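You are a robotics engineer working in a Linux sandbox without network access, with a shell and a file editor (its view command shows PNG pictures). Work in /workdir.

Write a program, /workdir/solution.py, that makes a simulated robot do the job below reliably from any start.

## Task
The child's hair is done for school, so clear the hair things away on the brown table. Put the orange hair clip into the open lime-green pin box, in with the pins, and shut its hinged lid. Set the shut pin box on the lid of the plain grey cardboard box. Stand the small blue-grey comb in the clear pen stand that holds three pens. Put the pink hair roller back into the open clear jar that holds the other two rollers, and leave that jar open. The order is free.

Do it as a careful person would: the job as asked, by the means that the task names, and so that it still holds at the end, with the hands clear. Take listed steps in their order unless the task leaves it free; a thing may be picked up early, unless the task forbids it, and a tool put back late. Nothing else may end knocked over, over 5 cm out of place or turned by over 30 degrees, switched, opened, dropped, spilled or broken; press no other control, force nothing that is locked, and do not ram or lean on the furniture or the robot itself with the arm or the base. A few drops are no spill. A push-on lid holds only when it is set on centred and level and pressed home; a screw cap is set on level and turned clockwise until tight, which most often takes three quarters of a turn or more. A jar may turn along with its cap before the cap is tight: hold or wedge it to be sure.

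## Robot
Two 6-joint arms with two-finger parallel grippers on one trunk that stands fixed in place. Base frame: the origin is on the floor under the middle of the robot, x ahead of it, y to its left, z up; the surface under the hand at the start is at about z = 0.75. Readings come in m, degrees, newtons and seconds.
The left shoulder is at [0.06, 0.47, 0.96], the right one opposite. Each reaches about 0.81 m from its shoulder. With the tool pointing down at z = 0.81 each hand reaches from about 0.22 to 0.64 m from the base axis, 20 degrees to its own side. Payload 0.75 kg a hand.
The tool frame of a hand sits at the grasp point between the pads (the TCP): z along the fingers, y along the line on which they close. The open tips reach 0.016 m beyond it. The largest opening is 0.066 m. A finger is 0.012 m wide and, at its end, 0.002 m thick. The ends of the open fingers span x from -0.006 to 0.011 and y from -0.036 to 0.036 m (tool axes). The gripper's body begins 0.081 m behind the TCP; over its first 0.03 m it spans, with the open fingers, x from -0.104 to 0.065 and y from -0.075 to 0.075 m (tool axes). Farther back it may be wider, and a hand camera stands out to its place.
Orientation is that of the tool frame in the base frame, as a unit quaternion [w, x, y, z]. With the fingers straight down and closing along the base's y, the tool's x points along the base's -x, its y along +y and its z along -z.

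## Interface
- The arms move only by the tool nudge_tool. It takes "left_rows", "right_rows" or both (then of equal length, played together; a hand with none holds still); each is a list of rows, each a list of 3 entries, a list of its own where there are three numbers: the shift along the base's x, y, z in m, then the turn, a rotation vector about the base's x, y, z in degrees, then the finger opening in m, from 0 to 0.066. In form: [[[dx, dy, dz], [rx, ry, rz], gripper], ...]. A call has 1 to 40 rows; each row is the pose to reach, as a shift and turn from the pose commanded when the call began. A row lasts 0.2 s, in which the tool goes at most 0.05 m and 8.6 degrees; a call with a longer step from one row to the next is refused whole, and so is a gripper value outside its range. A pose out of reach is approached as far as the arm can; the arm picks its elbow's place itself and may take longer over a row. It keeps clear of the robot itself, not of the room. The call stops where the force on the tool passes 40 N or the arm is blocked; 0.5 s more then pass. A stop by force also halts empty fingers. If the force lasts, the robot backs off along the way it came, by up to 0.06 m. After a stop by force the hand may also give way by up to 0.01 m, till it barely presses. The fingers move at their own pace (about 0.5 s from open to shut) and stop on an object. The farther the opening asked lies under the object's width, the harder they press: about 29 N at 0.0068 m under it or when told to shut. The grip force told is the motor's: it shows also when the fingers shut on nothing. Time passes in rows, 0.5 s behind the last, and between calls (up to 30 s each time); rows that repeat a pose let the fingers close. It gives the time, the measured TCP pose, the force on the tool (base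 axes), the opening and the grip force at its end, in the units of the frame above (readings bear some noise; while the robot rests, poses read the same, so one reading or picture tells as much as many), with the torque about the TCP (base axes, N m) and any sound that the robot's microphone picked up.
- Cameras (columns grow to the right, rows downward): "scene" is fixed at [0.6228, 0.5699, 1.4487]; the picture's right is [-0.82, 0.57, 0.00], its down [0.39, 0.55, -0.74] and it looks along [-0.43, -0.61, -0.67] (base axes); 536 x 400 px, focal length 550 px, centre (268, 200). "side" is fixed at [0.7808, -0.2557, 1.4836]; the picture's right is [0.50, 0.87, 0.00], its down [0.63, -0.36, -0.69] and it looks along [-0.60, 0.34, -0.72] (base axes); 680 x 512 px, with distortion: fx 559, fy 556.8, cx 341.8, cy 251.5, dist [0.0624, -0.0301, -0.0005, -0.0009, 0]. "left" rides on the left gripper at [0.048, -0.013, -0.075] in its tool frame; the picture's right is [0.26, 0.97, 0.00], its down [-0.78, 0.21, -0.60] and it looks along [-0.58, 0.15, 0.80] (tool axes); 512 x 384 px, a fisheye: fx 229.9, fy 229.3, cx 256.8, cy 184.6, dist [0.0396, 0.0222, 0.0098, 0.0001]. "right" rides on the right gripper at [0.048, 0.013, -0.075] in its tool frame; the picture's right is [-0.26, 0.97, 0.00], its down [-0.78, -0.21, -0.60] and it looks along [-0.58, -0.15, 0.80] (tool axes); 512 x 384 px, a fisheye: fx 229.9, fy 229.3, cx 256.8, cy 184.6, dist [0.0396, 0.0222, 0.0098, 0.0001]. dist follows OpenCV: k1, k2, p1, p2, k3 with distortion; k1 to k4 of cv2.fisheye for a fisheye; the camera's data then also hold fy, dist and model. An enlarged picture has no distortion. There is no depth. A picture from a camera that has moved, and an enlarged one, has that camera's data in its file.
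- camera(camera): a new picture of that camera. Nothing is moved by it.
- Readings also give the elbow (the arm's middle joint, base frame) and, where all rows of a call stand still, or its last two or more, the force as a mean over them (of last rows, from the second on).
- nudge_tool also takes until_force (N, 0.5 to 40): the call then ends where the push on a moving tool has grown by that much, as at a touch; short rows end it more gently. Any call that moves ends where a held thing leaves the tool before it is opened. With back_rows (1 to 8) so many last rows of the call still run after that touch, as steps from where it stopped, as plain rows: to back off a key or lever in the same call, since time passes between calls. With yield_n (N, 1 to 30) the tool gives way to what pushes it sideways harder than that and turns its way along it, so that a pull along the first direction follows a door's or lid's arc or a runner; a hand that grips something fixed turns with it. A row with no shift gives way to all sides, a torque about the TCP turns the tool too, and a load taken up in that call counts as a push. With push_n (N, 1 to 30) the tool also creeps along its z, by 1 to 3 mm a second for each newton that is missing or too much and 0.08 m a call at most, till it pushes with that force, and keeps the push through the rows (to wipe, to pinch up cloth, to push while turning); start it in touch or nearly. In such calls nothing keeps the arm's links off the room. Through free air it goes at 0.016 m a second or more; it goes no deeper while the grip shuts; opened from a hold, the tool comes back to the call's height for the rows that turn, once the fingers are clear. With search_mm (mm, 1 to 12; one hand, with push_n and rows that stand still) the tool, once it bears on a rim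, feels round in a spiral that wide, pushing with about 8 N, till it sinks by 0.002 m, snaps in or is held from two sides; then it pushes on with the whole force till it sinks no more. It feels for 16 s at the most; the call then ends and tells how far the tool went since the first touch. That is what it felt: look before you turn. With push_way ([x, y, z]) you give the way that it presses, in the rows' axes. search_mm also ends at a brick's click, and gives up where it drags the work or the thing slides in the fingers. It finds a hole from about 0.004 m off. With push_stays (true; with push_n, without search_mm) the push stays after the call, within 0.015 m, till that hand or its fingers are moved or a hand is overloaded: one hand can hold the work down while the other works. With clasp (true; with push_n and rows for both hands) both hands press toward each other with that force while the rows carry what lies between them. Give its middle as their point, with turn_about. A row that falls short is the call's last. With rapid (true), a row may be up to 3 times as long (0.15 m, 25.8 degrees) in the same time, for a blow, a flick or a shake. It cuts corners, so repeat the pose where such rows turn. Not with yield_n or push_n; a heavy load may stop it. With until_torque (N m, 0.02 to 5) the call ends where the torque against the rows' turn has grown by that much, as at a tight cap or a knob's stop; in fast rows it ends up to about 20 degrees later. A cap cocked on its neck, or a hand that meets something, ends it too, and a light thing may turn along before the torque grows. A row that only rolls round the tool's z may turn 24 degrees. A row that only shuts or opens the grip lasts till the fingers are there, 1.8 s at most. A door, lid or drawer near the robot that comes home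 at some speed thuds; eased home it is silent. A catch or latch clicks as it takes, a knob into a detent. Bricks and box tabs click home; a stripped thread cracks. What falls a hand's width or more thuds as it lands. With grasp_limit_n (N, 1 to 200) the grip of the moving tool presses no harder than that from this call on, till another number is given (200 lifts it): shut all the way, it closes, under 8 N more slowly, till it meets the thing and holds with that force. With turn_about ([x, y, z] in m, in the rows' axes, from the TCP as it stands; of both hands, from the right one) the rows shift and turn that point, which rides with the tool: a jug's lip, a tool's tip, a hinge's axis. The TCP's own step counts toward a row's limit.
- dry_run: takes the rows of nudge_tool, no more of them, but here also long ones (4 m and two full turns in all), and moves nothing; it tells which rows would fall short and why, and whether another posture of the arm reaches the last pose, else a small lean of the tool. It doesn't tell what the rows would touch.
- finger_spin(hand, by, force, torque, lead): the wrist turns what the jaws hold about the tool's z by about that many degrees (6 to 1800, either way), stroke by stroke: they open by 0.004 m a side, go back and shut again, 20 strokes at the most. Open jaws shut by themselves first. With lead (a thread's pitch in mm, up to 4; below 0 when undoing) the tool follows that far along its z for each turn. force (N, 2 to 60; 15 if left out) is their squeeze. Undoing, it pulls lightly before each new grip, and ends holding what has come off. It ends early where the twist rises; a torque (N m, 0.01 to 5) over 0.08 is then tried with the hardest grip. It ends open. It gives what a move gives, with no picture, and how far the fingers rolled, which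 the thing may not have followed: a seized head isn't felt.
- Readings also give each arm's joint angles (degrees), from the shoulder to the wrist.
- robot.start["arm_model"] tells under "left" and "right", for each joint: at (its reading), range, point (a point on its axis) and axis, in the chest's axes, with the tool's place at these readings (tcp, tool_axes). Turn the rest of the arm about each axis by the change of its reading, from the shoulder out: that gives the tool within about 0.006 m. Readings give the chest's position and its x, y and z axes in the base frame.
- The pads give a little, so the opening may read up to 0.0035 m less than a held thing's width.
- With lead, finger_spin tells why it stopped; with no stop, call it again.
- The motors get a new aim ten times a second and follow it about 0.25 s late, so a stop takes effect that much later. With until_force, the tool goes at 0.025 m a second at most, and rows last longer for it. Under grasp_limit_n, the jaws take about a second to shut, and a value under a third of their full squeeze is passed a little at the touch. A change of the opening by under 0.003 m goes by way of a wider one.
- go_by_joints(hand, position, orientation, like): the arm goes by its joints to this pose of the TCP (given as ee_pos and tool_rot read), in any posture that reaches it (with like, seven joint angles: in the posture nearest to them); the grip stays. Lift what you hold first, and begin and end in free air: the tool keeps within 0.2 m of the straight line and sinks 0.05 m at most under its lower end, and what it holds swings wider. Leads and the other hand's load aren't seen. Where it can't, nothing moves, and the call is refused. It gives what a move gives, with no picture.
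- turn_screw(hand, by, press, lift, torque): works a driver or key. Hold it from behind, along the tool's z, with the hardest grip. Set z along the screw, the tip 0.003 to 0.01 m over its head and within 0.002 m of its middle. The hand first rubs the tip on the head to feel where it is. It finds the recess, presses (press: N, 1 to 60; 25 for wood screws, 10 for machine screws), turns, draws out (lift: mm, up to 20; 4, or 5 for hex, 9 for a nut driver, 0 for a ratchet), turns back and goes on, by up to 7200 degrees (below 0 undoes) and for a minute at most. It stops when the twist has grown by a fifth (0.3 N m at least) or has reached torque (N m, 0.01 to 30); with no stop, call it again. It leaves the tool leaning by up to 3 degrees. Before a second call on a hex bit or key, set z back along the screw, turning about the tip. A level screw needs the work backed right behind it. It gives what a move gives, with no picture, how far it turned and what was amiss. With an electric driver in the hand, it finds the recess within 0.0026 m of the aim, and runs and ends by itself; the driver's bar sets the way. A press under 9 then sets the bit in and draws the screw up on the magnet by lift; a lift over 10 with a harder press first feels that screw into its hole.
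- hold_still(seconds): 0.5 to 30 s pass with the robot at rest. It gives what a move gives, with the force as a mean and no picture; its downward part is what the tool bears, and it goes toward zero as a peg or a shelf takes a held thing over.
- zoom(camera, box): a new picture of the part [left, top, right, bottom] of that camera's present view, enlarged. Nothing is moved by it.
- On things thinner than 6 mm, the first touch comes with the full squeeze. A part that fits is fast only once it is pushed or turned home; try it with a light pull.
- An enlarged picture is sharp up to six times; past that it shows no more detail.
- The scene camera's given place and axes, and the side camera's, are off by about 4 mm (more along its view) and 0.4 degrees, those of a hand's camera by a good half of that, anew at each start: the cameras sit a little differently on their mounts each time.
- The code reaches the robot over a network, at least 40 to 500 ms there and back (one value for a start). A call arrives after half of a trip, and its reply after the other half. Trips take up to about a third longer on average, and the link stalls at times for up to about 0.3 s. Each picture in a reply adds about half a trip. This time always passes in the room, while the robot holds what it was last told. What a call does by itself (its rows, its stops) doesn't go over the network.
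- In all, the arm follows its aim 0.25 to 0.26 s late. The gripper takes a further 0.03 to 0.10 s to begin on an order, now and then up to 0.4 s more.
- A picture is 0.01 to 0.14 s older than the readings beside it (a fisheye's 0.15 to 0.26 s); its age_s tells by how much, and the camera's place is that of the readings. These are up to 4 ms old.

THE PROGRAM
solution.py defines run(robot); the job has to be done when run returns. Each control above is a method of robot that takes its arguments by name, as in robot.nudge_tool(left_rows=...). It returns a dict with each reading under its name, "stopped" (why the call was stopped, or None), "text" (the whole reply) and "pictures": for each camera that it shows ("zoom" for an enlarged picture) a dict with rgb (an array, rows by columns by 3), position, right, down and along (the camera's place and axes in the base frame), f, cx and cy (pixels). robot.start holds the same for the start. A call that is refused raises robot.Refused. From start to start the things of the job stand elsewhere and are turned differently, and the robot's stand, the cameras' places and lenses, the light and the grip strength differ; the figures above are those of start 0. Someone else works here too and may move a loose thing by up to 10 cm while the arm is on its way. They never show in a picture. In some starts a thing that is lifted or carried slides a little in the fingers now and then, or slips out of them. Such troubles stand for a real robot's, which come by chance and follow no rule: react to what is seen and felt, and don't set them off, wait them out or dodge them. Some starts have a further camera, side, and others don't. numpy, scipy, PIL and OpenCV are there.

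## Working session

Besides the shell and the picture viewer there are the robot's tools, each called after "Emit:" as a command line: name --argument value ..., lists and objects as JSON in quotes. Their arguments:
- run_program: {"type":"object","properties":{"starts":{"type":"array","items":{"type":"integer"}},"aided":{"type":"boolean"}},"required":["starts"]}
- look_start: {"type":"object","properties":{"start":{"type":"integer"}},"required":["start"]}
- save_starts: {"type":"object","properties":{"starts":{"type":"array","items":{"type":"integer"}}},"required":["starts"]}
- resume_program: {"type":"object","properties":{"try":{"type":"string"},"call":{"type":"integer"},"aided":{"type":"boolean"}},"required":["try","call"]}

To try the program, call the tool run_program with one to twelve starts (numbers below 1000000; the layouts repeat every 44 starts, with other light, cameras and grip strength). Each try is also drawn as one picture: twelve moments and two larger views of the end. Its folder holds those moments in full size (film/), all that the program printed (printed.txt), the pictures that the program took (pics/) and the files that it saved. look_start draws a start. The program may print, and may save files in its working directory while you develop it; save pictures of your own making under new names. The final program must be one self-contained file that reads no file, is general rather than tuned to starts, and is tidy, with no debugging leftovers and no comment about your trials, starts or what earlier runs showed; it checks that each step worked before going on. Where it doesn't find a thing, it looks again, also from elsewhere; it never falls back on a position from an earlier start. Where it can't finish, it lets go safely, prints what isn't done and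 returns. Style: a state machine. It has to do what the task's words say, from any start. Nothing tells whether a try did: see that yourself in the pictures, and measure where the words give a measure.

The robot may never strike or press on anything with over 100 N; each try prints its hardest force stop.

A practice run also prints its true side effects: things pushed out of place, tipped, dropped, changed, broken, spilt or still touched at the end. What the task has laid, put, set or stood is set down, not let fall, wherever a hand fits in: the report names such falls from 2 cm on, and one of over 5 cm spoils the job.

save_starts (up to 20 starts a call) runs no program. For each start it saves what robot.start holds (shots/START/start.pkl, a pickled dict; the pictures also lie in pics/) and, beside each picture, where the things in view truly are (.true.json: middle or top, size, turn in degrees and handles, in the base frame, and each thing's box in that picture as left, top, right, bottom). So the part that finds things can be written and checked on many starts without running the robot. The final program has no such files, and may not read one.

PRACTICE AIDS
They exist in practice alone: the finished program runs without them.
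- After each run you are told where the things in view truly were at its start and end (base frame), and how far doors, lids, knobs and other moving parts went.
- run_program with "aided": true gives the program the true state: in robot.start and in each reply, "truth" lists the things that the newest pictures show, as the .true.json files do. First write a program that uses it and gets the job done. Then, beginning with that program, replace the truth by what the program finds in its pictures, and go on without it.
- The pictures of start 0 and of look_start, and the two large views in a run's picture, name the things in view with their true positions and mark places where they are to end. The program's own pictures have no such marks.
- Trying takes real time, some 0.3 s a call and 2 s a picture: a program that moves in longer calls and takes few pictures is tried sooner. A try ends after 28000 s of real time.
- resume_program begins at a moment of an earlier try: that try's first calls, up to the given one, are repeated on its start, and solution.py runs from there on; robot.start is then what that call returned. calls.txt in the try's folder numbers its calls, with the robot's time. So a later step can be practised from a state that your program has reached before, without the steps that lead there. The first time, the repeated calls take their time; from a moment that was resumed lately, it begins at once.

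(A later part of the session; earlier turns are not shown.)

```bash
cd /workdir/dev; ls; cat x_trace.py rec.py x_res.py k4.py ed.py build.py
```

```text
__pycache__
a1.py
a2.py
a3.py
b1.py
build.py
c1.py
calls.py
cam.py
core.py
dims.py
dims2.py
e1.py
e2.py
e3.py
e4.py
e5.py
ed.py
ex.py
f1.py
f2.py
fr.py
fr2.py
fr3.py
fr4.py
fs.py
fs2.py
g1.py
g2.py
g3.py
jr.py
k1.py
k2.py
k3.py
k4.py
k5.py
kin.py
lg.py
loc.py
m1.py
p1.py
p2.py
pins.py
prof.py
rec.py
reloc.py
rep.py
replay.py
s1.py
s2.py
s3.py
s4.py
t1.py
t10.py
t11.py
t12.py
t2.py
t3.py
t4.py
t5.py
t6.py
t7.py
t8.py
t9.py
tt.py
util.py
v1.py
vw.py
x_body.py
x_close.py
x_collect.py
x_lid.py
x_one.py
x_res.py
x_servo.py
x_servo2.py
x_trace.py
# development only: traces the job
import time as _t
def _tr(cls,name,after):
    f=getattr(cls,name)
    def g(self,*a,**k):
        t0=_t.process_time(); r=f(self,*a,**k); after(self,r,_t.process_time()-t0,*a); return r
    g.__name__=name; setattr(cls,name,g)
def _pp(P): return (np.array(P.p),np.array(P.R))
def _hd(H): z=H.R[:,2]; return '(%.0f,%.0f,%.0f) tilt %.0f az %.0f cam %s'%(*((H.p-TABLE*UP)*1e3),np.arccos(-z[2])/RAD,np.arctan2(z[1],z[0])/RAD,'up' if H.R[2,0]>0 else 'dn')
JOB=[]; JOBSTATE=['']; VERBOSE=False
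for _n in('survey','choose','pick','deliver','shut','verify','recover','set_down','finish'):
    def _mk(n,f):
        def g(self):
            JOB[:]=[self]; JOBSTATE[0]=n; _snap(self,n); print('==',n,self.name,'call',self.robot.n); note('state',name=n,thing=self.name,holder=self.holder)
            if n=='recover' and self.tries['trouble']>=STOP_AT: return None
            r=f(self)
            if n=='choose' and r!=self.finish:
                p=self.plan; print('  plan',self.step,self.name,'->',self.holder,p.arm.name,'%.1f'%p.cost,*([_hd(self.scene.pose(self.name)@p.grasp),'=>',_hd(p.place@p.grasp)] if p.grasp is not None else [_hd(p.place)]))
            if n=='survey': print('  ',' | '.join('%s (%.0f,%.0f) %.0f° q%.2f'%(k,*v.pose.p[:2]*1e3,v.pose.yaw/RAD,v.quality) for k,v in self.scene.things.items())); note('scene',points=np.float32(self.scene.points()))
            return r
        g.__name__=n; return g
    setattr(Job,_n,_mk(_n,getattr(Job,_n)))
STOP_AT=3
def _look(self,v,dt):
    note('view',name='%s'%self.name,hand=self.arm.name,pose=_pp(v.pose),tool=_pp(self.arm.pose),ok=v.located,hidden=np.packbits(v.hidden),held=self.held and _pp(self.plan.grasp),n=self.robot.n,opening=self.arm.opening,
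         things={k:(_pp(s.pose),s.angle) for k,s in self.scene.things.items()})
    if not v.located or max(MATCH)<0.52: print('  look',self.robot.n,v.located,'%.2f'%max(MATCH))
    if VERBOSE or (norm(JUMP[0][:3])>0.003 and self.tries['survey'] and self.name and JOBSTATE[0] in('pick','deliver','shut')): print('  jump #%d'%self.robot.n,JUMP[0][:3]*1e3,JUMP[0][3:]/RAD,'m%.2f'%max(MATCH),'elbow %.0f'%(self.arm.q[2]/RAD))
    MATCH.clear()
MATCH=[]; JUMP=[]
_al=Arm.locate
def _locate(self,view,table):
    q=self.inverse(view.pose @ (TIPS @ self.mount).inv()); b=self.true_pose(q); r=_al(self,view,table); d=b.step_to(self.pose); JUMP[:]=[d,b]; return r
Arm.locate=_locate
_tr(TableMap,'_align',lambda s,r,dt,*a:MATCH.append(r[2]))
_tr(Job,'look',_look)
_ff=Scene.follow
def _follow(self,name,views):
    b=self.things[name]; r=_ff(self,name,views); s=self.things[name]; d=b.pose.step_to(s.pose)
    print('  follow',name,'#%d'%JOB[0].robot.n,'' if r else 'LOST',d[:2]*1e3,'%.1f° q%.2f'%(d[5]/RAD,s.quality),'lid %.1f'%(s.angle/RAD) if name=='pin box' else ''); return r
Scene.follow=_follow
_ch=Job.check_hold
def _check(self,view):
    look=self.held.look; SL.clear(); r=_ch(self,view)
    d=Pose().step_to(best_of(SL[1:]).pose@look.inv())
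    print('  hold #%d'%self.robot.n,'' if r else 'SLID','%.1f'%(self.arm.opening*1e3),'q',*['%.2f'%s.quality for s in SL],d[:3]*1e3,'%.1f°'%(d[4]/RAD)); return r
SL=[]
_tr(Job,'sight_load',lambda s,r,dt,*a:SL.append(r))
_cf=Scene.confirm
def _confirm(self,name,view):
    b=self.things[name]; s=self.refit(name,[view],b); r=_cf(self,name,view); print('  confirm',name,r,(s.pose.p-b.pose.p)[:2]*1e3,'q%.2f'%s.quality); return r
Scene.confirm=_confirm
_tr(Scene,'is_stowed',lambda s,r,dt,n,v:print('  stowed',n,r,*([(s.pose(HOLDERS[n]).inv()@s.pose(n)).p*1e3,'q%.2f'%s.things[n].quality] if n in s.things and n in('clip','pin box') else [])))
_tr(Arm,'touch_down',lambda s,r,dt,f:print('  touch #%d'%s.robot.n,r,'z %.1f'%((s.pose.p[2]-TABLE)*1e3)))
Job.check_hold=_check
_tr(Job,'lower',lambda s,r,dt,hand,rise:print('  lowered #%d'%s.robot.n,'err',(s.arm.pose.p-hand.p)*1e3,'%.1f°'%(norm(s.arm.pose.step_to(hand)[3:])/RAD)))
_tr(Job,'plan_placing',lambda s,r,dt:print('  placing',s.holder,_hd(s.plan.place@s.plan.grasp),*(['rel',(s.scene.pose(s.holder).inv()@s.plan.place).p*1e3] if s.holder else []),'%.1fs'%dt))
_tr(Arm,'grip',lambda s,r,dt,o,*f:o==0 and not f and print('  grip #%d'%s.robot.n,'%.1f'%(r*1e3),'z %.1f'%((s.pose.p[2]-TABLE)*1e3)))
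_tr(Scene,'study_jar',lambda s,r,dt,v:print('  rings',r,np.ravel([c.mean(0)[:2]*1e3 for c in np.split(s.contents['jar'],r)]) if r>=2 else ''))

import pickle as _p, os as _os
class _P(_p.Pickler):
    def persistent_id(s,o):
        if isinstance(o,type) and globals().get(o.__name__) is o and o.__name__ not in('Counter',): return o.__name__
        if JOB and o is JOB[0].robot: return 'robot'
        if isinstance(o,Shape): return 'shape:'+[k for k in SHAPES if SHAPES[k] is o][0]
        if JOB and o is JOB[0].scene.table and s.lean: return 'table'
class _U(_p.Unpickler):
    def persistent_load(s,n): return s.given[n] if n in s.given else SHAPES[n[6:]] if n.startswith('shape:') else globals()[n]
def _dump(o,f,lean):
    with open(f,'wb') as h: p=_P(h); p.lean=lean; p.dump(o)
def _load(f,**given):
    u=_U(open(f,'rb')); u.given=given; return u.load()
def _snap(job,state):
    k=job.tries['survey']
    if not _os.path.exists('table%d.pkl'%k): _dump(job.scene.table,'table%d.pkl'%k,False)
    _dump((job,state,k),'snap%d_%s.pkl'%(job.robot.n,state),True)
RESUME=None
def restore(robot,run,call,state):
    import glob; d='/workdir/runs/'+run
    job,state,k=_load('%s/snap%d_%s.pkl'%(d,call,state),robot=robot,table=None); job.held=getattr(job,'held',None); job.scene.latched=getattr(job.scene,'latched','lid' in job.done); job.scene.table=_load('%s/table%d.pkl'%(d,k)); robot.n=call; JOB[:]=[job]
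    return job
def drive(job,state,until=None):
    while state and job.tries['trouble']<2*MOST_TROUBLES:
        try: state=state()
        except (Trouble,job.robot.Refused) as t: print('Trouble:',t); state=job.recover
        if until and until(job,state): break
def true(robot,*names):
    return ' '.join('%s %s'%(t['name'],np.array(t['centre'])*1e3) for t in robot.truth or [] if t['name'] in names)
# development only: records every call, keeps prints out of the tool's reply
import pickle as _pk, time as _time, traceback as _tb, builtins as _bi
_OUT=open('out.txt','w')
def print(*a,**k): _bi.print(*a,**k,file=_OUT); _OUT.flush()
np.set_printoptions(suppress=True,precision=1,linewidth=200)
LOG=[]
def _pack(r):
    r=dict(r); r['pictures']={c:{**p,'rgb':cv2.imencode('.png',p['rgb'])[1]} for c,p in (r.get('pictures') or {}).items()}
    return r
class Rec:
    def __init__(s,robot): s._r=robot; s.start=robot.start; s.Refused=robot.Refused; s.n=0; s.truth=robot.start.get('truth'); LOG.append(('start',{},_pack(robot.start)))
    seen={}
    def watch(s,T):
        job=JOB and JOB[0]; busy={'roller':'hair roller','comb':'fine comb','clip':'orange hair clip','pin box':'pin box'}.get(job and job.held and job.name)
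        for t in T:
            n,c=t['name'],np.array(t['centre'])*1e3
            if n in('pin box lid','orange hair clip jaw','hair pin','pen') or n==busy or (busy=='pin box' and 'clip' in n): s.seen.pop(n,None); continue
            if n=='hair roller':
                if t['foot_top_z'][0]>0.752 and t['tilt']<45: continue
            if n in s.seen and sum(u['name']==n for u in T)<(4 if n=='hair roller' else 2):
                c0,t0,k=s.seen[n]
                if 2.5<norm(c-c0)<(110 if n in('fine comb','orange hair clip','pin box','hair roller','roller jar','pen stand','gift box lid') else 30) or abs(t.get('tilt',0)-t0.get('tilt',0))>8: print('   >> #%d-%d'%(k,s.n),n,c-c0,'yaw',t0.get('yaw'),t.get('yaw'),'tilt',t.get('tilt'))
                elif norm(c-c0)<=2.5: c=c0
            s.seen[n]=(c,t,s.n)
    def __getattr__(s,name):
        def call(**k):
            r=getattr(s._r,name)(**k); s.n+=1; LOG.append((name,k,_pack(r))); s.truth=r.get('truth') or s.truth
            if r.get('stopped'): print('   !! stopped',s.n,r['stopped'][:75],'e%.0f'%r['left_joint angles' if 'left_rows' in k else 'right_joint angles'][3])
            s.watch(r.get('truth') or [])
            for key in r:
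                if 'sound' in key or 'hear' in key: print('   ~~',s.n,key,r[key])
                if 'out of reach' in key: print('   !! short',s.n,r[key])
            return r
        return call
def note(tag,**k): LOG.append(('note',tag,copy.deepcopy(k)))
_inner=run
def run(robot):
    t0=_time.time()
    try: _inner(Rec(robot))
    except BaseException: print(_tb.format_exc()); _bi.print('CRASH',_tb.format_exc().splitlines()[-1])
    finally:
        print('real %.0f s, cpu %.0f s, calls %d'%(_time.time()-t0,_time.process_time(),sum(l[0]!='note' for l in LOG)))
        _pk.dump(LOG,open('log.pkl','wb'))
def run(robot):
    job=restore(robot,17,52,'choose')
    drive(job,job.choose,lambda j,s:'roller' in j.done)
STOP_AT=1
# offline: plans the whole job on true places. usage: k4.py 'starts' [elbow low]
from k2 import *
import core
KNOWN=set(NAMES.values())|{'pin box lid','pen','gift box','jar roller','hair pin','orange hair clip jaw'}
def setup(s,low=None):
    st=load(s); R=type('R',(),{'start':st}); job=Job(R); T=things(s); S,B=scene(s); sc=job.scene
    if len(S)<7: return None
    sc.things=S; extra=[ROBOT_BODY]
    sc.contents['stand']=np.vstack([SHAPES['dividers'].body()]+[rod(*p) for p in PENS])
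    sc.contents['jar']=np.vstack([SHAPES['roller'].body()+o for o in([-0.0075,0.0135,0.004],[0.0155,0,0.004])])
    for n,L in T.items():
        t=L[0]
        if n in KNOWN: continue
        if 'own_corners' in t:
            for c in (np.array(t['own_corners']),np.array(t['corners'])*[1,1,0]+[0,0,0.79]):
                u,v=grid(np.linspace(0,1,8),np.linspace(0,1,20)).T[:,:,None]; extra.append((c[0]*(1-u)+c[1]*u)*(1-v)+(c[3]*(1-u)+c[2]*u)*v)
    sc.clutter=np.vstack(extra)
    if low:
        for a in job.arms: a.low[2]=low*RAD
    job.use=lambda arm:setattr(job,'arm',arm)
    return job
def sim(s,low=None):
    job=setup(s,low)
    if job is None: return '%2d incomplete'%s
    sc=job.scene; out='%2d'%s
    for k in range(12):
        try: r=job.choose()
        except Trouble as t: return out+' TROUBLE '+str(t)
        if r==job.finish: return out
        job.tries[job.step]+=0; p,n=job.plan,job.name; a=p.arm
        def d(H): return '%.0f/e%.0f'%(np.arccos(-H.R[2,2])/RAD,a.joints_for(H)[2]/RAD)
        if p.grasp is None:
            out+=' | lid %s %.1f %s'%(a.name[0],p.cost,d(p.place)); sc.things[n]=sc.things[n]._replace(angle=0.0); sc.latched=True; job.done.add('lid'); continue
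        out+=' | %s%s %s %.1f %s>%s'%(n[-4:].strip(),'' if job.holder else '*',a.name[0],p.cost,d(sc.pose(n)@p.grasp),d(p.place@p.grasp))
        pose=p.place if job.holder else standing(*p.place.apply(SHAPES[n].solids[0]).mean(0)[:2],p.place.yaw)
        sc.things[n]=sc.things[n]._replace(pose=pose)
        if job.holder: job.done.add(n); sc.stow(n)
    return out+' ENDLESS'
if __name__=="__main__":
    import os
    if os.environ.get("PATCH"): exec(os.environ["PATCH"])
    for s in eval(sys.argv[1]): print(sim(s,float(sys.argv[2]) if len(sys.argv)>2 else None),flush=True)
import glob
def edit(f,*pairs):
    f=glob.glob('/workdir/src/%s*.py'%f)[0] if f.isdigit() else f
    s=open(f).read()
    for a,b in pairs:
        assert s.count(a)==1,(f,s.count(a),a)
        s=s.replace(a,b)
    open(f,'w').write(s)
def cut(f,a,b,new):
    f=glob.glob('/workdir/src/%s*.py'%f)[0]
    s=open(f).read(); assert s.count(a)==1,(f,s.count(a),a)
    i=s.index(a); j=s.index(b,i) if b else len(s)
    open(f,'w').write(s[:i]+new+s[j:])
import glob,sys
# usage: build.py [extra dev files...]   -> /workdir/solution.py ; with no extras gives the clean program
parts=[open(f).read() for f in sorted(glob.glob('/workdir/src/[0-9]*.py'))]
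core=''.join(parts).rstrip()+'\n'
open('/workdir/dev/core.py','w').write(core)
extra=''.join('\n\n'+open('/workdir/dev/'+f).read() for f in sys.argv[1:])
open('/workdir/solution.py','w').write(core+extra)
```

```bash
cd /workdir/dev; cat rep.py tt.py calls.py pins.py; cat ../runs/031_start19/out.txt | cut -c1-200
```

```text
import sys,glob,re,numpy as np
def nums(s): return np.array([float(x) for x in re.findall(r'-?\d+\.?\d*',s)])
for a in sys.argv[1:]:
  for d in sorted(glob.glob('/workdir/runs/%s*'%(a if '_' in a else '%03d_'%int(a)))):
    print('#####',d.split('/')[-1]); looks=[]; pend=[]; tb=False
    for l in open(d+'/out.txt'):
        l=l.rstrip(); s=l.strip(); show=False
        if s.startswith('plan '):
            m=re.match(r'plan (.*?) (roller|comb|clip|pin box) -> (.*?) (left|right) (\S+) (.*)',s); t=re.findall(r'tilt (\d+)',m[6])
            pend.append('%s>%s %s%s'%(m[2],m[3].split()[0].replace('None','' if len(t)>1 else 'lid'),m[4][0],m[5])); continue
        if s.startswith('Traceback'): tb=True
        if s.startswith('real'): tb=False
        if tb or s.startswith(('Trouble','>>','!!','Not done','real')) or 'LOST' in s or 'SLID' in s or 'False' in s or 'thud' in s: show=True
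        if s.startswith('lowered'): e=nums(s.split('err')[1]); show=np.abs(e[:2]).max()>2.6 or abs(e[2])>3.5
        if s.startswith('follow') and 'LOST' not in s: e=nums(s.split('[')[1]); show=np.hypot(*e[:2])>4 or e[3]<0.26
        if s.startswith('look'): looks.append(s.split()[1]+('F' if 'False' in s else '')); show=False
        if s.startswith('confirm grey'): show=False
        if s.startswith('>>'):
            e=nums(s[s.index('['):]); show=np.linalg.norm(e[:3])>5.5 or (e[-1]>4 and 'comb' not in s and 'clip' not in s)
        if s.startswith('real'): s+=' looks '+' '.join(looks)
        if s.startswith('pin box (') or (s.count('|')>2): show=s.count('|')<6 or min(nums(' '.join(re.findall(r'q(\S+)',s))))<0.2
        if s.startswith('rings'): show=not s.startswith(('rings 2','rings 3'))
        if show and pend: print(' ',' | '.join(pend)); pend=[]
        if show: print('     ',re.sub(r'\s+',' ',s)[:150])
# truth of named things over calls: tt.py RUN 'range' name...
from calls import *
C=calls(sys.argv[1])
for i in eval(sys.argv[2]):
    n,k,r=C[i]; h='left' if 'left_rows' in k else 'right' if 'right_rows' in k else None
    print(i,n[:3],*([np.array(r[h+'_ee_pos'])*1e3,'%.1f'%(r[h+'_opening']*1e3),np.array(r[h+'_wrist_force']).round()] if h else []),' '.join('%s%s t%d'%(t['name'].split()[-1],(np.array(t['centre'])*1e3).astype(int).tolist(),t.get('tilt',0)) for t in r.get('truth') or [] if t['name'] in sys.argv[3:]).replace(' ',''),list(r['pictures']) if i==eval(sys.argv[2])[0] else '')
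import pickle,sys,glob,numpy as np
np.set_printoptions(suppress=True,precision=1,linewidth=220)
def calls(run):
    L=pickle.load(open(glob.glob('/workdir/runs/%s/log.pkl'%run)[0],'rb')); return [l for l in L if l[0]!='note']
if __name__=='__main__':
  C=calls(sys.argv[1])
  for i in eval(sys.argv[2]):
    n,k,r=C[i]
    for h in('left','right'):
        if h+'_rows' in k:
            rows=k[h+'_rows']; print(i,h[0],len(rows),'last',np.array(rows[-1][0])*1e3,np.array(rows[-1][1]),'p',np.array(r[h+'_ee_pos'])*1e3,'F',r[h+'_wrist_force'],'q',np.delete(np.array(r[h+'_joint angles']),2),'STOP' if r['stopped'] else '')
from calls import *
for run in sys.argv[1:]:
    C=calls(run); last=None; print(run)
    for i,(n,k,r) in enumerate(C):
        T=r.get('truth') or []; b=[t for t in T if t['name']=='pin box']; P=[t for t in T if t['name']=='hair pin']
        if b and len(P)==3:
            b=b[0]; a=np.radians(b['yaw']); R=np.array([[np.cos(a),np.sin(a),0],[-np.sin(a),np.cos(a),0],[0,0,1]])
            now=np.array(sorted([[*(R@(np.array(p['centre'])-b['centre'])*1e3),p['tilt']] for p in P],key=lambda x:x[1]))
            if last is None or np.abs(now-last).max()>3: print(' ',i,now.round().astype(int).tolist(),'box tilt',b['tilt']); last=now
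== survey None call 0
  look 10 False 0.00
  follow stand #21  [0.  0.4] -0.2° q0.42 
  rings 2 [-15.    3.6  11.   11. ]
   pin box (643,-156) -17° q0.49 | grey box (596,103) 46° q0.50 | jar (454,45) 0° q0.46 | stand (376,151) 45° q0.42 | comb (278,8) 46° q0.50 | clip (593,-192) 155° q0.32 | roller (473,-140) 0° q0.36
== choose None call 21
  plan roller roller -> None right 9.3 (473,-140,51) tilt 12 az -75 cam up => (400,-60,52) tilt 12 az -75 cam up
== pick roller call 22
  jump #25 [-0.1  1.3  2.7] [ 0.2 -0.4 -0. ] m0.84 elbow 52
  follow roller #25  [-0. -0.] 0.0° q0.54 
  follow roller #29  [0.1 0.2] 0.0° q0.50 
  lowered #32 err [1.1 0.1 0.9] 0.1°
   >> #32-33 hair roller [4. 1. 1.] yaw 171.0 171.0 tilt 1
  grip #34 21.1 z 52.3
== deliver roller call 36
  hold #37  21.1 q 0.32 0.33 0.32 [ 0.4  0.  -0.6] -0.3°
  placing None (400,-60,52) tilt 12 az -75 cam up 1.7s
  hold #40  21.1 q 0.37 0.37 0.38 [ 0.2  0.2 -0.8] -2.9°
  lowered #43 err [-0.3  0.1 -0.8] 0.3°
== verify roller call 46
  follow roller #52  [2.  0.4] 0.0° q0.48 
== choose roller call 52
  plan roller roller -> jar left 6.0 (402,-60,52) tilt 24 az -75 cam up => (458,33,73) tilt 24 az -75 cam up
== pick roller call 53
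  follow roller #56  [0.  0.1] 0.0° q0.60 
  follow roller #60  [-0.2 -0. ] 0.0° q0.58 
  lowered #63 err [-0.2 -2.  -0.5] 0.3°
  grip #65 20.9 z 51.0
== deliver roller call 67
  hold #68  20.9 q 0.42 0.44 0.44 [ 0.1 -0.  -1.4] -3.0°
  placing None (401,-62,50) tilt 24 az -74 cam up 1.8s
  hold #70  20.9 q 0.40 0.42 0.43 [-0.2 -0.3 -0.8] -3.4°
  lowered #73 err [-0.5 -0.1 -0.7] 0.2°
== verify roller call 76
  follow roller #82  [ 0.2 -0.1] 0.0° q0.59 
== choose roller call 82
  plan roller roller -> jar left 6.0 (400,-60,52) tilt 24 az -75 cam up => (458,33,73) tilt 24 az -75 cam up
== pick roller call 82
  follow roller #87  [-0.4  0.1] 0.0° q0.57 
  follow roller #91  [-0.1  0.1] 0.0° q0.59 
  lowered #94 err [-0.8 -0.1  1.3] 0.3°
   >> #94-95 hair roller [-3. -1.  0.] yaw 171.0 171.0 tilt 0
  grip #96 21.3 z 49.2
== deliver roller call 98
  hold #99  21.3 q 0.44 0.44 0.45 [ 0.9 -0.2 -0.8] 3.0°
  placing jar (459,34,68) tilt 23 az -75 cam up rel [  5. -14.  21.] 0.0s
  hold #102  21.3 q 0.39 0.39 0.42 [ 0.7 -0.5 -1.5] 0.8°
  confirm jar True [ 0.8 -0.7] q0.39
  placing None (360,-77,48) tilt 23 az -90 cam up 1.7s
  hold #105  21.3 q 0.43 0.45 0.46 [ 0.2 -0.3 -1. ] 0.0°
  lowered #108 err [ 0.7 -0.3  1.1] 0.1°
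== verify roller call 111
  follow roller #117  [-0.2  0.2] 0.0° q0.58 
== choose roller call 117
  plan roller roller -> jar left 6.0 (360,-80,52) tilt 24 az -90 cam up => (459,32,73) tilt 24 az -75 cam up
== pick roller call 117
  follow roller #121  [-0.4  0.1] 0.0° q0.58 
  follow roller #125  [0.3 0.2] 0.0° q0.59 
  lowered #128 err [ 1.5 -2.2  1.4] 0.4°
   >> #128-129 hair roller [ 4. -1.  0.] yaw 156.0 155.0 tilt 1
  grip #130 21.1 z 52.9
== deliver roller call 132
  hold #133  21.1 q 0.45 0.47 0.46 [ 0.  -0.1 -0.2] 0.2°
  placing jar (460,29,73) tilt 25 az -74 cam up rel [  4.3 -12.1  21. ] 0.0s
  hold #136  21.1 q 0.29 0.35 0.34 [-1.2 -0.  -1.8] -1.4°
  confirm jar True [-0. -0.] q0.31
  placing jar (460,29,73) tilt 25 az -74 cam up rel [  4.3 -12.1  21. ] 0.0s
  lowered #143 err [-0.2  0.4 -1.2] 0.4°
== verify roller call 146
  follow jar #152  [1.1 0.2] 0.0° q0.41 
  rings 3 [ 10.2  10.8   4.3 -14.1 -16.1   3.8]
  stowed roller True
== choose roller call 152
  plan comb comb -> stand left 2.8 (304,35,1) tilt 10 az -134 cam dn => (373,135,107) tilt 70 az 45 cam up
== pick comb call 152
  follow comb #155  [-0.   0.2] -0.2° q0.42 
  follow comb #159  [-0.3  0. ] -0.1° q0.49 
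  lowered #162 err [-0.2 -0.3  2.1] 0.1°
   >> #164-165 fine comb [ 2. -4.  1.] yaw -45.0 -46.0 tilt 90
  grip #165 28.2 z 3.1
  look 166 True 0.46
== deliver comb call 167
  hold #168  28.2 q 0.46 0.43 0.40 [-0.4  0.3  1.4] -1.1°
  placing stand (371,135,107) tilt 70 az 45 cam up rel [-19.   -9.   69.8] 0.9s
   !! stopped 169 stopped in row 12 (left hand): the held thing left the tool; the commanded  e71
   ~~ 169 heard thud
Trouble: the left arm stopped: stopped in row 12 (left hand): the held thing left the tool; the commanded pose is now the measured one
== recover comb call 169
  grip #170 0.0 z 155.0
== survey comb call 171
  follow pin box #187  [-1.6  0.7] -0.7° q0.48 lid 101.3
  follow grey box #187  [-0.1 -1.9] 0.0° q0.46 
  follow jar #187  [ 0.3 -0.2] 0.0° q0.51 
  follow stand #187  [-0.2  0.1] 0.4° q0.49 
  follow comb #187  [53.6 78.3] 89.2° q0.54 
  follow clip #187  [-0.5 -1. ] -4.3° q0.33 
   pin box (641,-155) -17° q0.48 | grey box (596,101) 46° q0.46 | jar (456,44) 0° q0.51 | stand (376,151) 46° q0.49 | comb (334,83) 134° q0.54 | clip (592,-193) 151° q0.33
== choose comb call 187
  plan comb comb -> None left 10.0 (360,55,0) tilt 5 az 134 cam up => (313,41,1) tilt 5 az 150 cam up
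== pick comb call 187
  jump #190 [ 0.4 -2.2  2.5] [-0.2 -0.2  0. ] m0.73 elbow 58
  follow comb #190  [-0.1 -0.4] -0.4° q0.57 
  follow comb #194  [-0.2  0. ] -0.0° q0.57 
  lowered #197 err [-0.6 -1.7  1.8] 0.3°
  grip #200 28.2 z 2.3
== deliver comb call 202
  look 203 True 0.50
  hold #203  28.1 q 0.53 0.54 0.55 [-0.5  0.3  1.9] 3.6°
  placing None (314,40,2) tilt 5 az 153 cam up 2.5s
  hold #206  28.1 q 0.51 0.53 0.51 [ 0.6 -0.2 -0.7] 0.1°
  lowered #209 err [1.3 0.3 0.1] 0.3°
== verify comb call 212
  follow comb #218  [-0.   0.1] 0.2° q0.48 
== choose comb call 218
  plan comb comb -> stand left 3.4 (314,42,1) tilt 15 az 150 cam dn => (372,135,107) tilt 65 az 46 cam up
== pick comb call 218
  follow comb #221  [0.2 0.3] -0.5° q0.59 
  follow comb #225  [ 0.3 -0.2] -0.0° q0.57 
  lowered #228 err [ 0.6 -0.8  1.5] 0.1°
   !! stopped 230 stopped in row 1 (left hand): the held thing left the tool; the commanded p e58
  grip #232 28.2 z 3.1
== deliver comb call 234
  hold #235  28.2 q 0.54 0.56 0.43 [-0.   0.2  0.2] -0.5°
  placing stand (371,136,110) tilt 65 az 46 cam up rel [-19.   -9.   69.8] 0.9s
   !! stopped 236 stopped in row 7 (left hand): the held thing left the tool; the commanded p e54
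Trouble: the left arm stopped: stopped in row 7 (left hand): the held thing left the tool; the commanded pose is now the measured one
== recover comb call 236
  grip #237 0.2 z 97.4
== survey comb call 238
  follow pin box #254  [ 0.2 -0.5] -0.0° q0.49 lid 101.9
  follow grey box #254  [-0.4  1.1] 0.0° q0.50 
  follow jar #254  [-0.9  0.3] 0.0° q0.46 
  follow stand #254  [-0.3 -0.7] 0.3° q0.44 
  follow comb #254  [ 3.1 -0.1] 0.8° q0.53 
  follow clip #254  [-0.   0.3] 0.1° q0.34 
   pin box (641,-155) -17° q0.49 | grey box (595,102) 46° q0.50 | jar (455,44) 0° q0.46 | stand (375,151) 46° q0.44 | comb (282,58) 150° q0.53 | clip (592,-193) 151° q0.34
== choose comb call 254
  plan comb comb -> stand left 3.2 (315,39,0) tilt 5 az 150 cam dn => (373,135,107) tilt 75 az 46 cam up
== pick comb call 254
  follow comb #258  [ 0.8 -0.3] 0.0° q0.60 
   >> #259-260 fine comb [-3. 34.  0.] yaw 60.0 60.0 tilt 90
   >> #260-261 fine comb [-3. 35.  0.] yaw 60.0 61.0 tilt 90
  follow comb #262 LOST [0. 0.] 0.0° q0.60 
  follow comb #263 LOST [0. 0.] 0.0° q0.60 
Trouble: the comb is no longer where it was
== recover comb call 263
== survey comb call 264
  follow pin box #280  [-0.1 -0.1] 0.2° q0.47 lid 101.5
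  follow grey box #280  [ 0.4 -0.7] -0.3° q0.46 
  follow jar #280  [-0.  -0.3] 0.0° q0.50 
  follow stand #280  [0.2 0.8] -0.2° q0.49 
  follow comb #280  [-6.1 68.9] 0.8° q0.49 
  follow clip #280  [-0.3  0.1] -0.9° q0.34 
   pin box (641,-155) -17° q0.47 | grey box (596,102) 45° q0.46 | jar (455,44) 0° q0.50 | stand (375,151) 46° q0.49 | comb (277,127) 151° q0.49 | clip (592,-193) 150° q0.34
== choose comb call 280
  plan comb comb -> None left 7.1 (244,145,0) tilt 5 az 151 cam up => (247,79,1) tilt 5 az 150 cam up
== pick comb call 280
  follow comb #283  [-1.  -0.1] 1.0° q0.57 
  follow comb #287  [ 0.1 -0.1] -0.2° q0.58 
  lowered #290 err [-1.   0.6  1.4] 0.3°
  grip #293 28.1 z 1.7
== deliver comb call 295
  hold #296  28.1 q 0.51 0.48 0.46 [-0.3  0.5  2.3] -2.0°
  placing None (247,78,2) tilt 5 az 153 cam up 2.6s
  hold #299  28.1 q 0.51 0.48 0.46 [-0.1  0.3  1.6] -1.2°
  lowered #302 err [ 1.7 -2.5  1.6] 0.4°
== verify comb call 305
  follow comb #311  [ 0.3 -1.8] 0.2° q0.48 
== choose comb call 311
  plan comb comb -> stand left 3.4 (315,37,1) tilt 15 az 150 cam dn => (372,135,107) tilt 65 az 46 cam up
== pick comb call 311
  follow comb #314  [0.3 0.1] 0.0° q0.59 
  follow comb #318  [-0.2 -0.3] 0.0° q0.57 
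  lowered #321 err [ 1.2 -0.9  2.1] 0.3°
  grip #324 28.3 z 3.2
== deliver comb call 326
  hold #327  28.2 q 0.51 0.51 0.43 [-0.7  0.3  1.5] -1.2°
  placing stand (371,136,110) tilt 65 az 46 cam up rel [-19.   -9.   69.8] 1.0s
  hold #330  28.2 q 0.48 0.47 0.42 [-1.2  0.4  3.7] -1.5°
  confirm stand True [ 0.7 -0.7] q0.34
  placing stand (371,135,110) tilt 65 az 45 cam up rel [-19.   -9.   69.8] 1.0s
  lowered #336 err [-0.5  0.7  0.2] 0.1°
== verify comb call 339
  follow stand #345  [-0.7  0.5] 0.3° q0.42 
  stowed comb True
== choose comb call 345
  plan clip pin box -> None right 11.6 (633,-181,14) tilt 30 az -17 cam up => (483,-87,14) tilt 30 az 120 cam up
== pick pin box call 346
  follow pin box #350  [1.2 0.3] -0.2° q0.54 lid 101.6
  follow pin box #354  [0.2 0.1] -0.4° q0.50 lid 102.1
  lowered #357 err [-1.7 -0.8 -2.6] 0.5°
  grip #359 2.1 z 9.9
== deliver pin box call 361
  hold #362  2.1 q 0.34 0.36 0.35 [-0.2  0.   0.8] 0.7°
  placing None (483,-87,10) tilt 30 az 120 cam up 3.0s
  hold #367  2.1 q 0.32 0.33 0.32 [ 0.1 -0.2  1. ] 0.2°
  lowered #370 err [ 1.5  0.8 -0.3] 0.3°
== verify pin box call 373
  follow pin box #379  [-0.3 -0. ] -0.6° q0.47 lid 101.5
== choose pin box call 379
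  plan clip clip -> pin box right 4.4 (594,-194,3) tilt 20 az -30 cam up => (459,-98,15) tilt 20 az 149 cam up
== pick clip call 379
  follow clip #382  [0.5 0.4] 3.2° q0.36 
  follow clip #386  [ 0.1 -0.4] -0.2° q0.35 
  lowered #389 err [1.2 0.7 0.4] 0.4°
  grip #392 11.3 z 3.1
== deliver clip call 394
  hold #395  11.4 q 0.28 0.30 0.30 [-0.4  0.1  1.7] 0.2°
  placing pin box (458,-99,15) tilt 20 az 148 cam up rel [ 0.  0. 12.] 0.0s
  hold #399 SLID 11.2 q 0.23 0.27 0.34 [-2.4 -1.2  8.7] -4.6°
  confirm pin box True [0.  0.6] q0.51
  placing pin box (460,-98,24) tilt 25 az 150 cam up rel [ 0.  0. 12.] 0.0s
  hold #401  11.2 q 0.34 0.36 0.31 [-0.4 -0.2  0.9] 1.1°
  confirm pin box True [-0.2  0.1] q0.51
  placing pin box (460,-98,24) tilt 25 az 150 cam up rel [ 0.  0. 12.] 0.0s
  lowered #404 err [-2.2 -0.5  0.1] 0.5°
== verify clip call 407
  follow pin box #413  [ 0.7 -0.5] -1.0° q0.46 lid 102.1
  stowed clip True [1.9 0.7 4.1] q0.41
== choose clip call 413
  plan lid pin box -> None right 0.7 (407,-130,54) tilt 15 az 29 cam dn
== shut pin box call 413
  follow pin box #415  [-0.1  0.2] -0.1° q0.42 lid 102.0
  lowered #421 err [ 0.3 -1.2  0.1] 0.1°
   >> #422-423 orange hair clip [3. 2. 0.] yaw 147.0 147.0 tilt 0
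   >> #422-423 pin box [3. 1. 0.] yaw 119.0 119.0 tilt 0
   ~~ 425 heard click
== verify pin box call 426
  follow pin box #432  [2.6 1.1] 0.1° q0.49 lid 0.9
== choose pin box call 432
  plan pin box pin box -> None right 10.3 (473,-115,12) tilt 10 az 119 cam up => (457,-91,12) tilt 10 az 150 cam up
== pick pin box call 432
  follow pin box #436  [0.3 0.6] 0.6° q0.43 lid 0.0
  follow pin box #440  [-0.1  0.4] -0.3° q0.40 lid 0.0
  lowered #443 err [-0.4  0.5  1.1] 0.3°
  grip #445 58.8 z 12.8
== deliver pin box call 447
  hold #448  58.8 q 0.42 0.42 0.42 [-0.   0.1  0. ] 0.0°
  placing None (456,-90,13) tilt 10 az 149 cam up 0.9s
   !! stopped 449 stopped in row 9 (right hand): the held thing left the tool; the commanded  e58
Trouble: the right arm stopped: stopped in row 9 (right hand): the held thing left the tool; the commanded pose is now the measured one
== recover pin box call 449
Not done: set the pin box on the grey box
real 678 s, cpu 107 s, calls 450
```

```bash
cd /workdir/dev; python3 tt.py 031_start19 'range(355,374)' 'pin box' ; python3 pins.py 031_start19; python3 calls.py 031_start19 'range(361,368)'; grep -h -B3 "grip #" ../runs/03[01]_*/out.txt | grep -A3 -E "follow (comb|clip)" | grep -E "lowered|grip" | paste - - | cut -c1-120
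```

```text
355 nud [ 625.8 -174.8  790.8] 18.1 [6. 3. 4.] box[646,-164,760]t0 []
356 nud [ 625.2 -174.7  783.2] 18.1 [6. 4. 4.] box[646,-164,760]t0 
357 nud [ 624.1 -175.7  775.8] 18.1 [-6. -5.  5.] box[646,-164,760]t0 
358 nud [ 626.1 -176.6  774.8] 2.9 [8. 6. 2.] box[647,-164,760]t0 
359 nud [ 626.2 -176.8  774.7] 2.1 [-6. -3.  4.] box[647,-164,760]t0 
360 cam box[647,-164,760]t0 
361 nud [ 628.2 -175.4  802. ] 2.1 [-1. -1. -8.] box[649,-163,787]t0 
362 cam box[649,-163,787]t0 
363 nud [ 558.  -147.7  839.7] 2.1 [12.  8. -6.] box[580,-171,825]t38 
364 nud [ 493.  -102.8  855.7] 2.1 [23. 14. -5.] box[468,-114,846]t5 
365 nud [ 489.5 -102.   812.6] 2.1 [6. 4. 5.] box[464,-110,805]t1 
366 nud [ 492.5 -101.4  798.7] 2.1 [-20. -12.   3.] box[466,-109,791]t1 
367 cam box[466,-109,791]t1 
368 nud [490.  -99.8 782.4] 2.1 [-15. -10.   5.] box[464,-107,775]t0 
369 nud [ 487.6 -100.3  769.6] 2.1 [7. 3. 4.] box[462,-108,763]t0 
370 nud [ 490.7 -100.   766.6] 2.1 [-10.  -5.   4.] box[465,-107,760]t0 
371 nud [ 491.7 -100.5  766.5] 11.8 [-15.  -9.   4.] box[465,-107,760]t0 
372 nud [ 489.  -102.9  777. ] 11.8 [15. 10. -8.] box[465,-107,760]t0 
373 nud [ 489.5 -102.   796.4] 11.8 [-4. -2. -9.] box[465,-107,760]t0 
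031_start19
  25 [[0, -15, -5, 0], [-1, 0, -5, 0], [0, 14, -5, 0]] box tilt 0
  363 [[2, -17, -8, 38], [2, -4, -8, 38], [1, 11, -7, 38]] box tilt 38
  364 [[5, -18, -4, 5], [5, -5, -5, 5], [5, 10, -6, 5]] box tilt 5
  365 [[6, -18, -5, 1], [6, -4, -5, 1], [6, 10, -5, 1]] box tilt 1
  371 [[5, -14, -5, 0], [6, -4, -5, 0], [5, 10, -5, 0]] box tilt 0
361 r 6 last [ 9.1  4.6 58.5] [ 1.8 -2.4 -0.2] p [ 628.2 -175.4  802. ] F [-1.0, -0.7, -8.2] q [  34.7   57.    52.9  -30.8   52.3 -117.6] 
363 r 23 last [-73.7  24.1  29. ] [  51.6   15.  -101. ] p [ 558.  -147.7  839.7] F [11.5, 7.9, -6.4] q [ 33.2  49.7  54.2  -1.1  66.1 -23.9] 
364 r 17 last [-66.7  43.3  13.6] [  15.2   42.  -102.9] p [ 493.  -102.8  855.7] F [22.6, 14.4, -4.6] q [31.9 47.6 58.2 25.9 72.5 74.7] 
365 r 6 last [ -4.4   1.2 -66.4] [-0.8  4.9 -5.2] p [ 489.5 -102.   812.6] F [5.5, 4.5, 5.0] q [31.7 50.7 61.2 28.5 67.4 77.5] 
366 r 3 last [ 5.3  4.1 -8.5] [ 1.4 -0.3  0.5] p [ 492.5 -101.4  798.7] F [-20.5, -12.5, 3.0] q [31.3 52.8 60.3 29.7 66.8 75.8] 
  lowered #110 err [0.9 1.7 2.3] 0.2°	  grip #113 27.8 z 3.1
  lowered #180 err [-1.1 -1.6 -0.8] 0.3°	  grip #183 11.6 z 1.6
  lowered #66 err [-0.2  0.4  1.9] 0.4°	  grip #70 28.0 z 3.1
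  lowered #146 err [-1.7  0.  -0.2] 0.5°	  grip #149 11.6 z 0.9
  lowered #98 err [-0.2  0.3  0.9] 0.4°	  grip #101 28.1 z 1.7
  lowered #134 err [-0.5  0.4  0.4] 0.2°	  grip #137 28.1 z 0.9
  lowered #162 err [-0.2 -0.3  2.1] 0.1°	  grip #165 28.2 z 3.1
  lowered #197 err [-0.6 -1.7  1.8] 0.3°	  grip #200 28.2 z 2.3
  lowered #228 err [ 0.6 -0.8  1.5] 0.1°	  grip #232 28.2 z 3.1
  lowered #290 err [-1.   0.6  1.4] 0.3°	  grip #293 28.1 z 1.7
  lowered #321 err [ 1.2 -0.9  2.1] 0.3°	  grip #324 28.3 z 3.2
  lowered #389 err [1.2 0.7 0.4] 0.4°	  grip #392 11.3 z 3.1
  lowered #96 err [ 0.3  0.4 -0.2] 0.2°	  grip #99 28.1 z -0.5
  lowered #163 err [0.2 0.9 0.2] 0.3°	  grip #166 11.3 z 3.9
  lowered #66 err [0.6 0.1 1.5] 0.2°	  grip #70 28.1 z 1.8
  lowered #133 err [1.4 1.2 1.1] 0.2°	  grip #136 11.3 z 1.2
  lowered #106 err [0.7 0.3 0.9] 0.3°	  grip #109 29.3 z 1.6
  lowered #173 err [-0.3  0.7  0.7] 0.2°	  grip #176 11.4 z 2.4
  lowered #31 err [-0.3  1.3  0.2] 0.3°	  grip #34 28.5 z 0.5
  lowered #99 err [0.9 0.9 0.1] 0.5°	  grip #101 11.7 z 4.9
```

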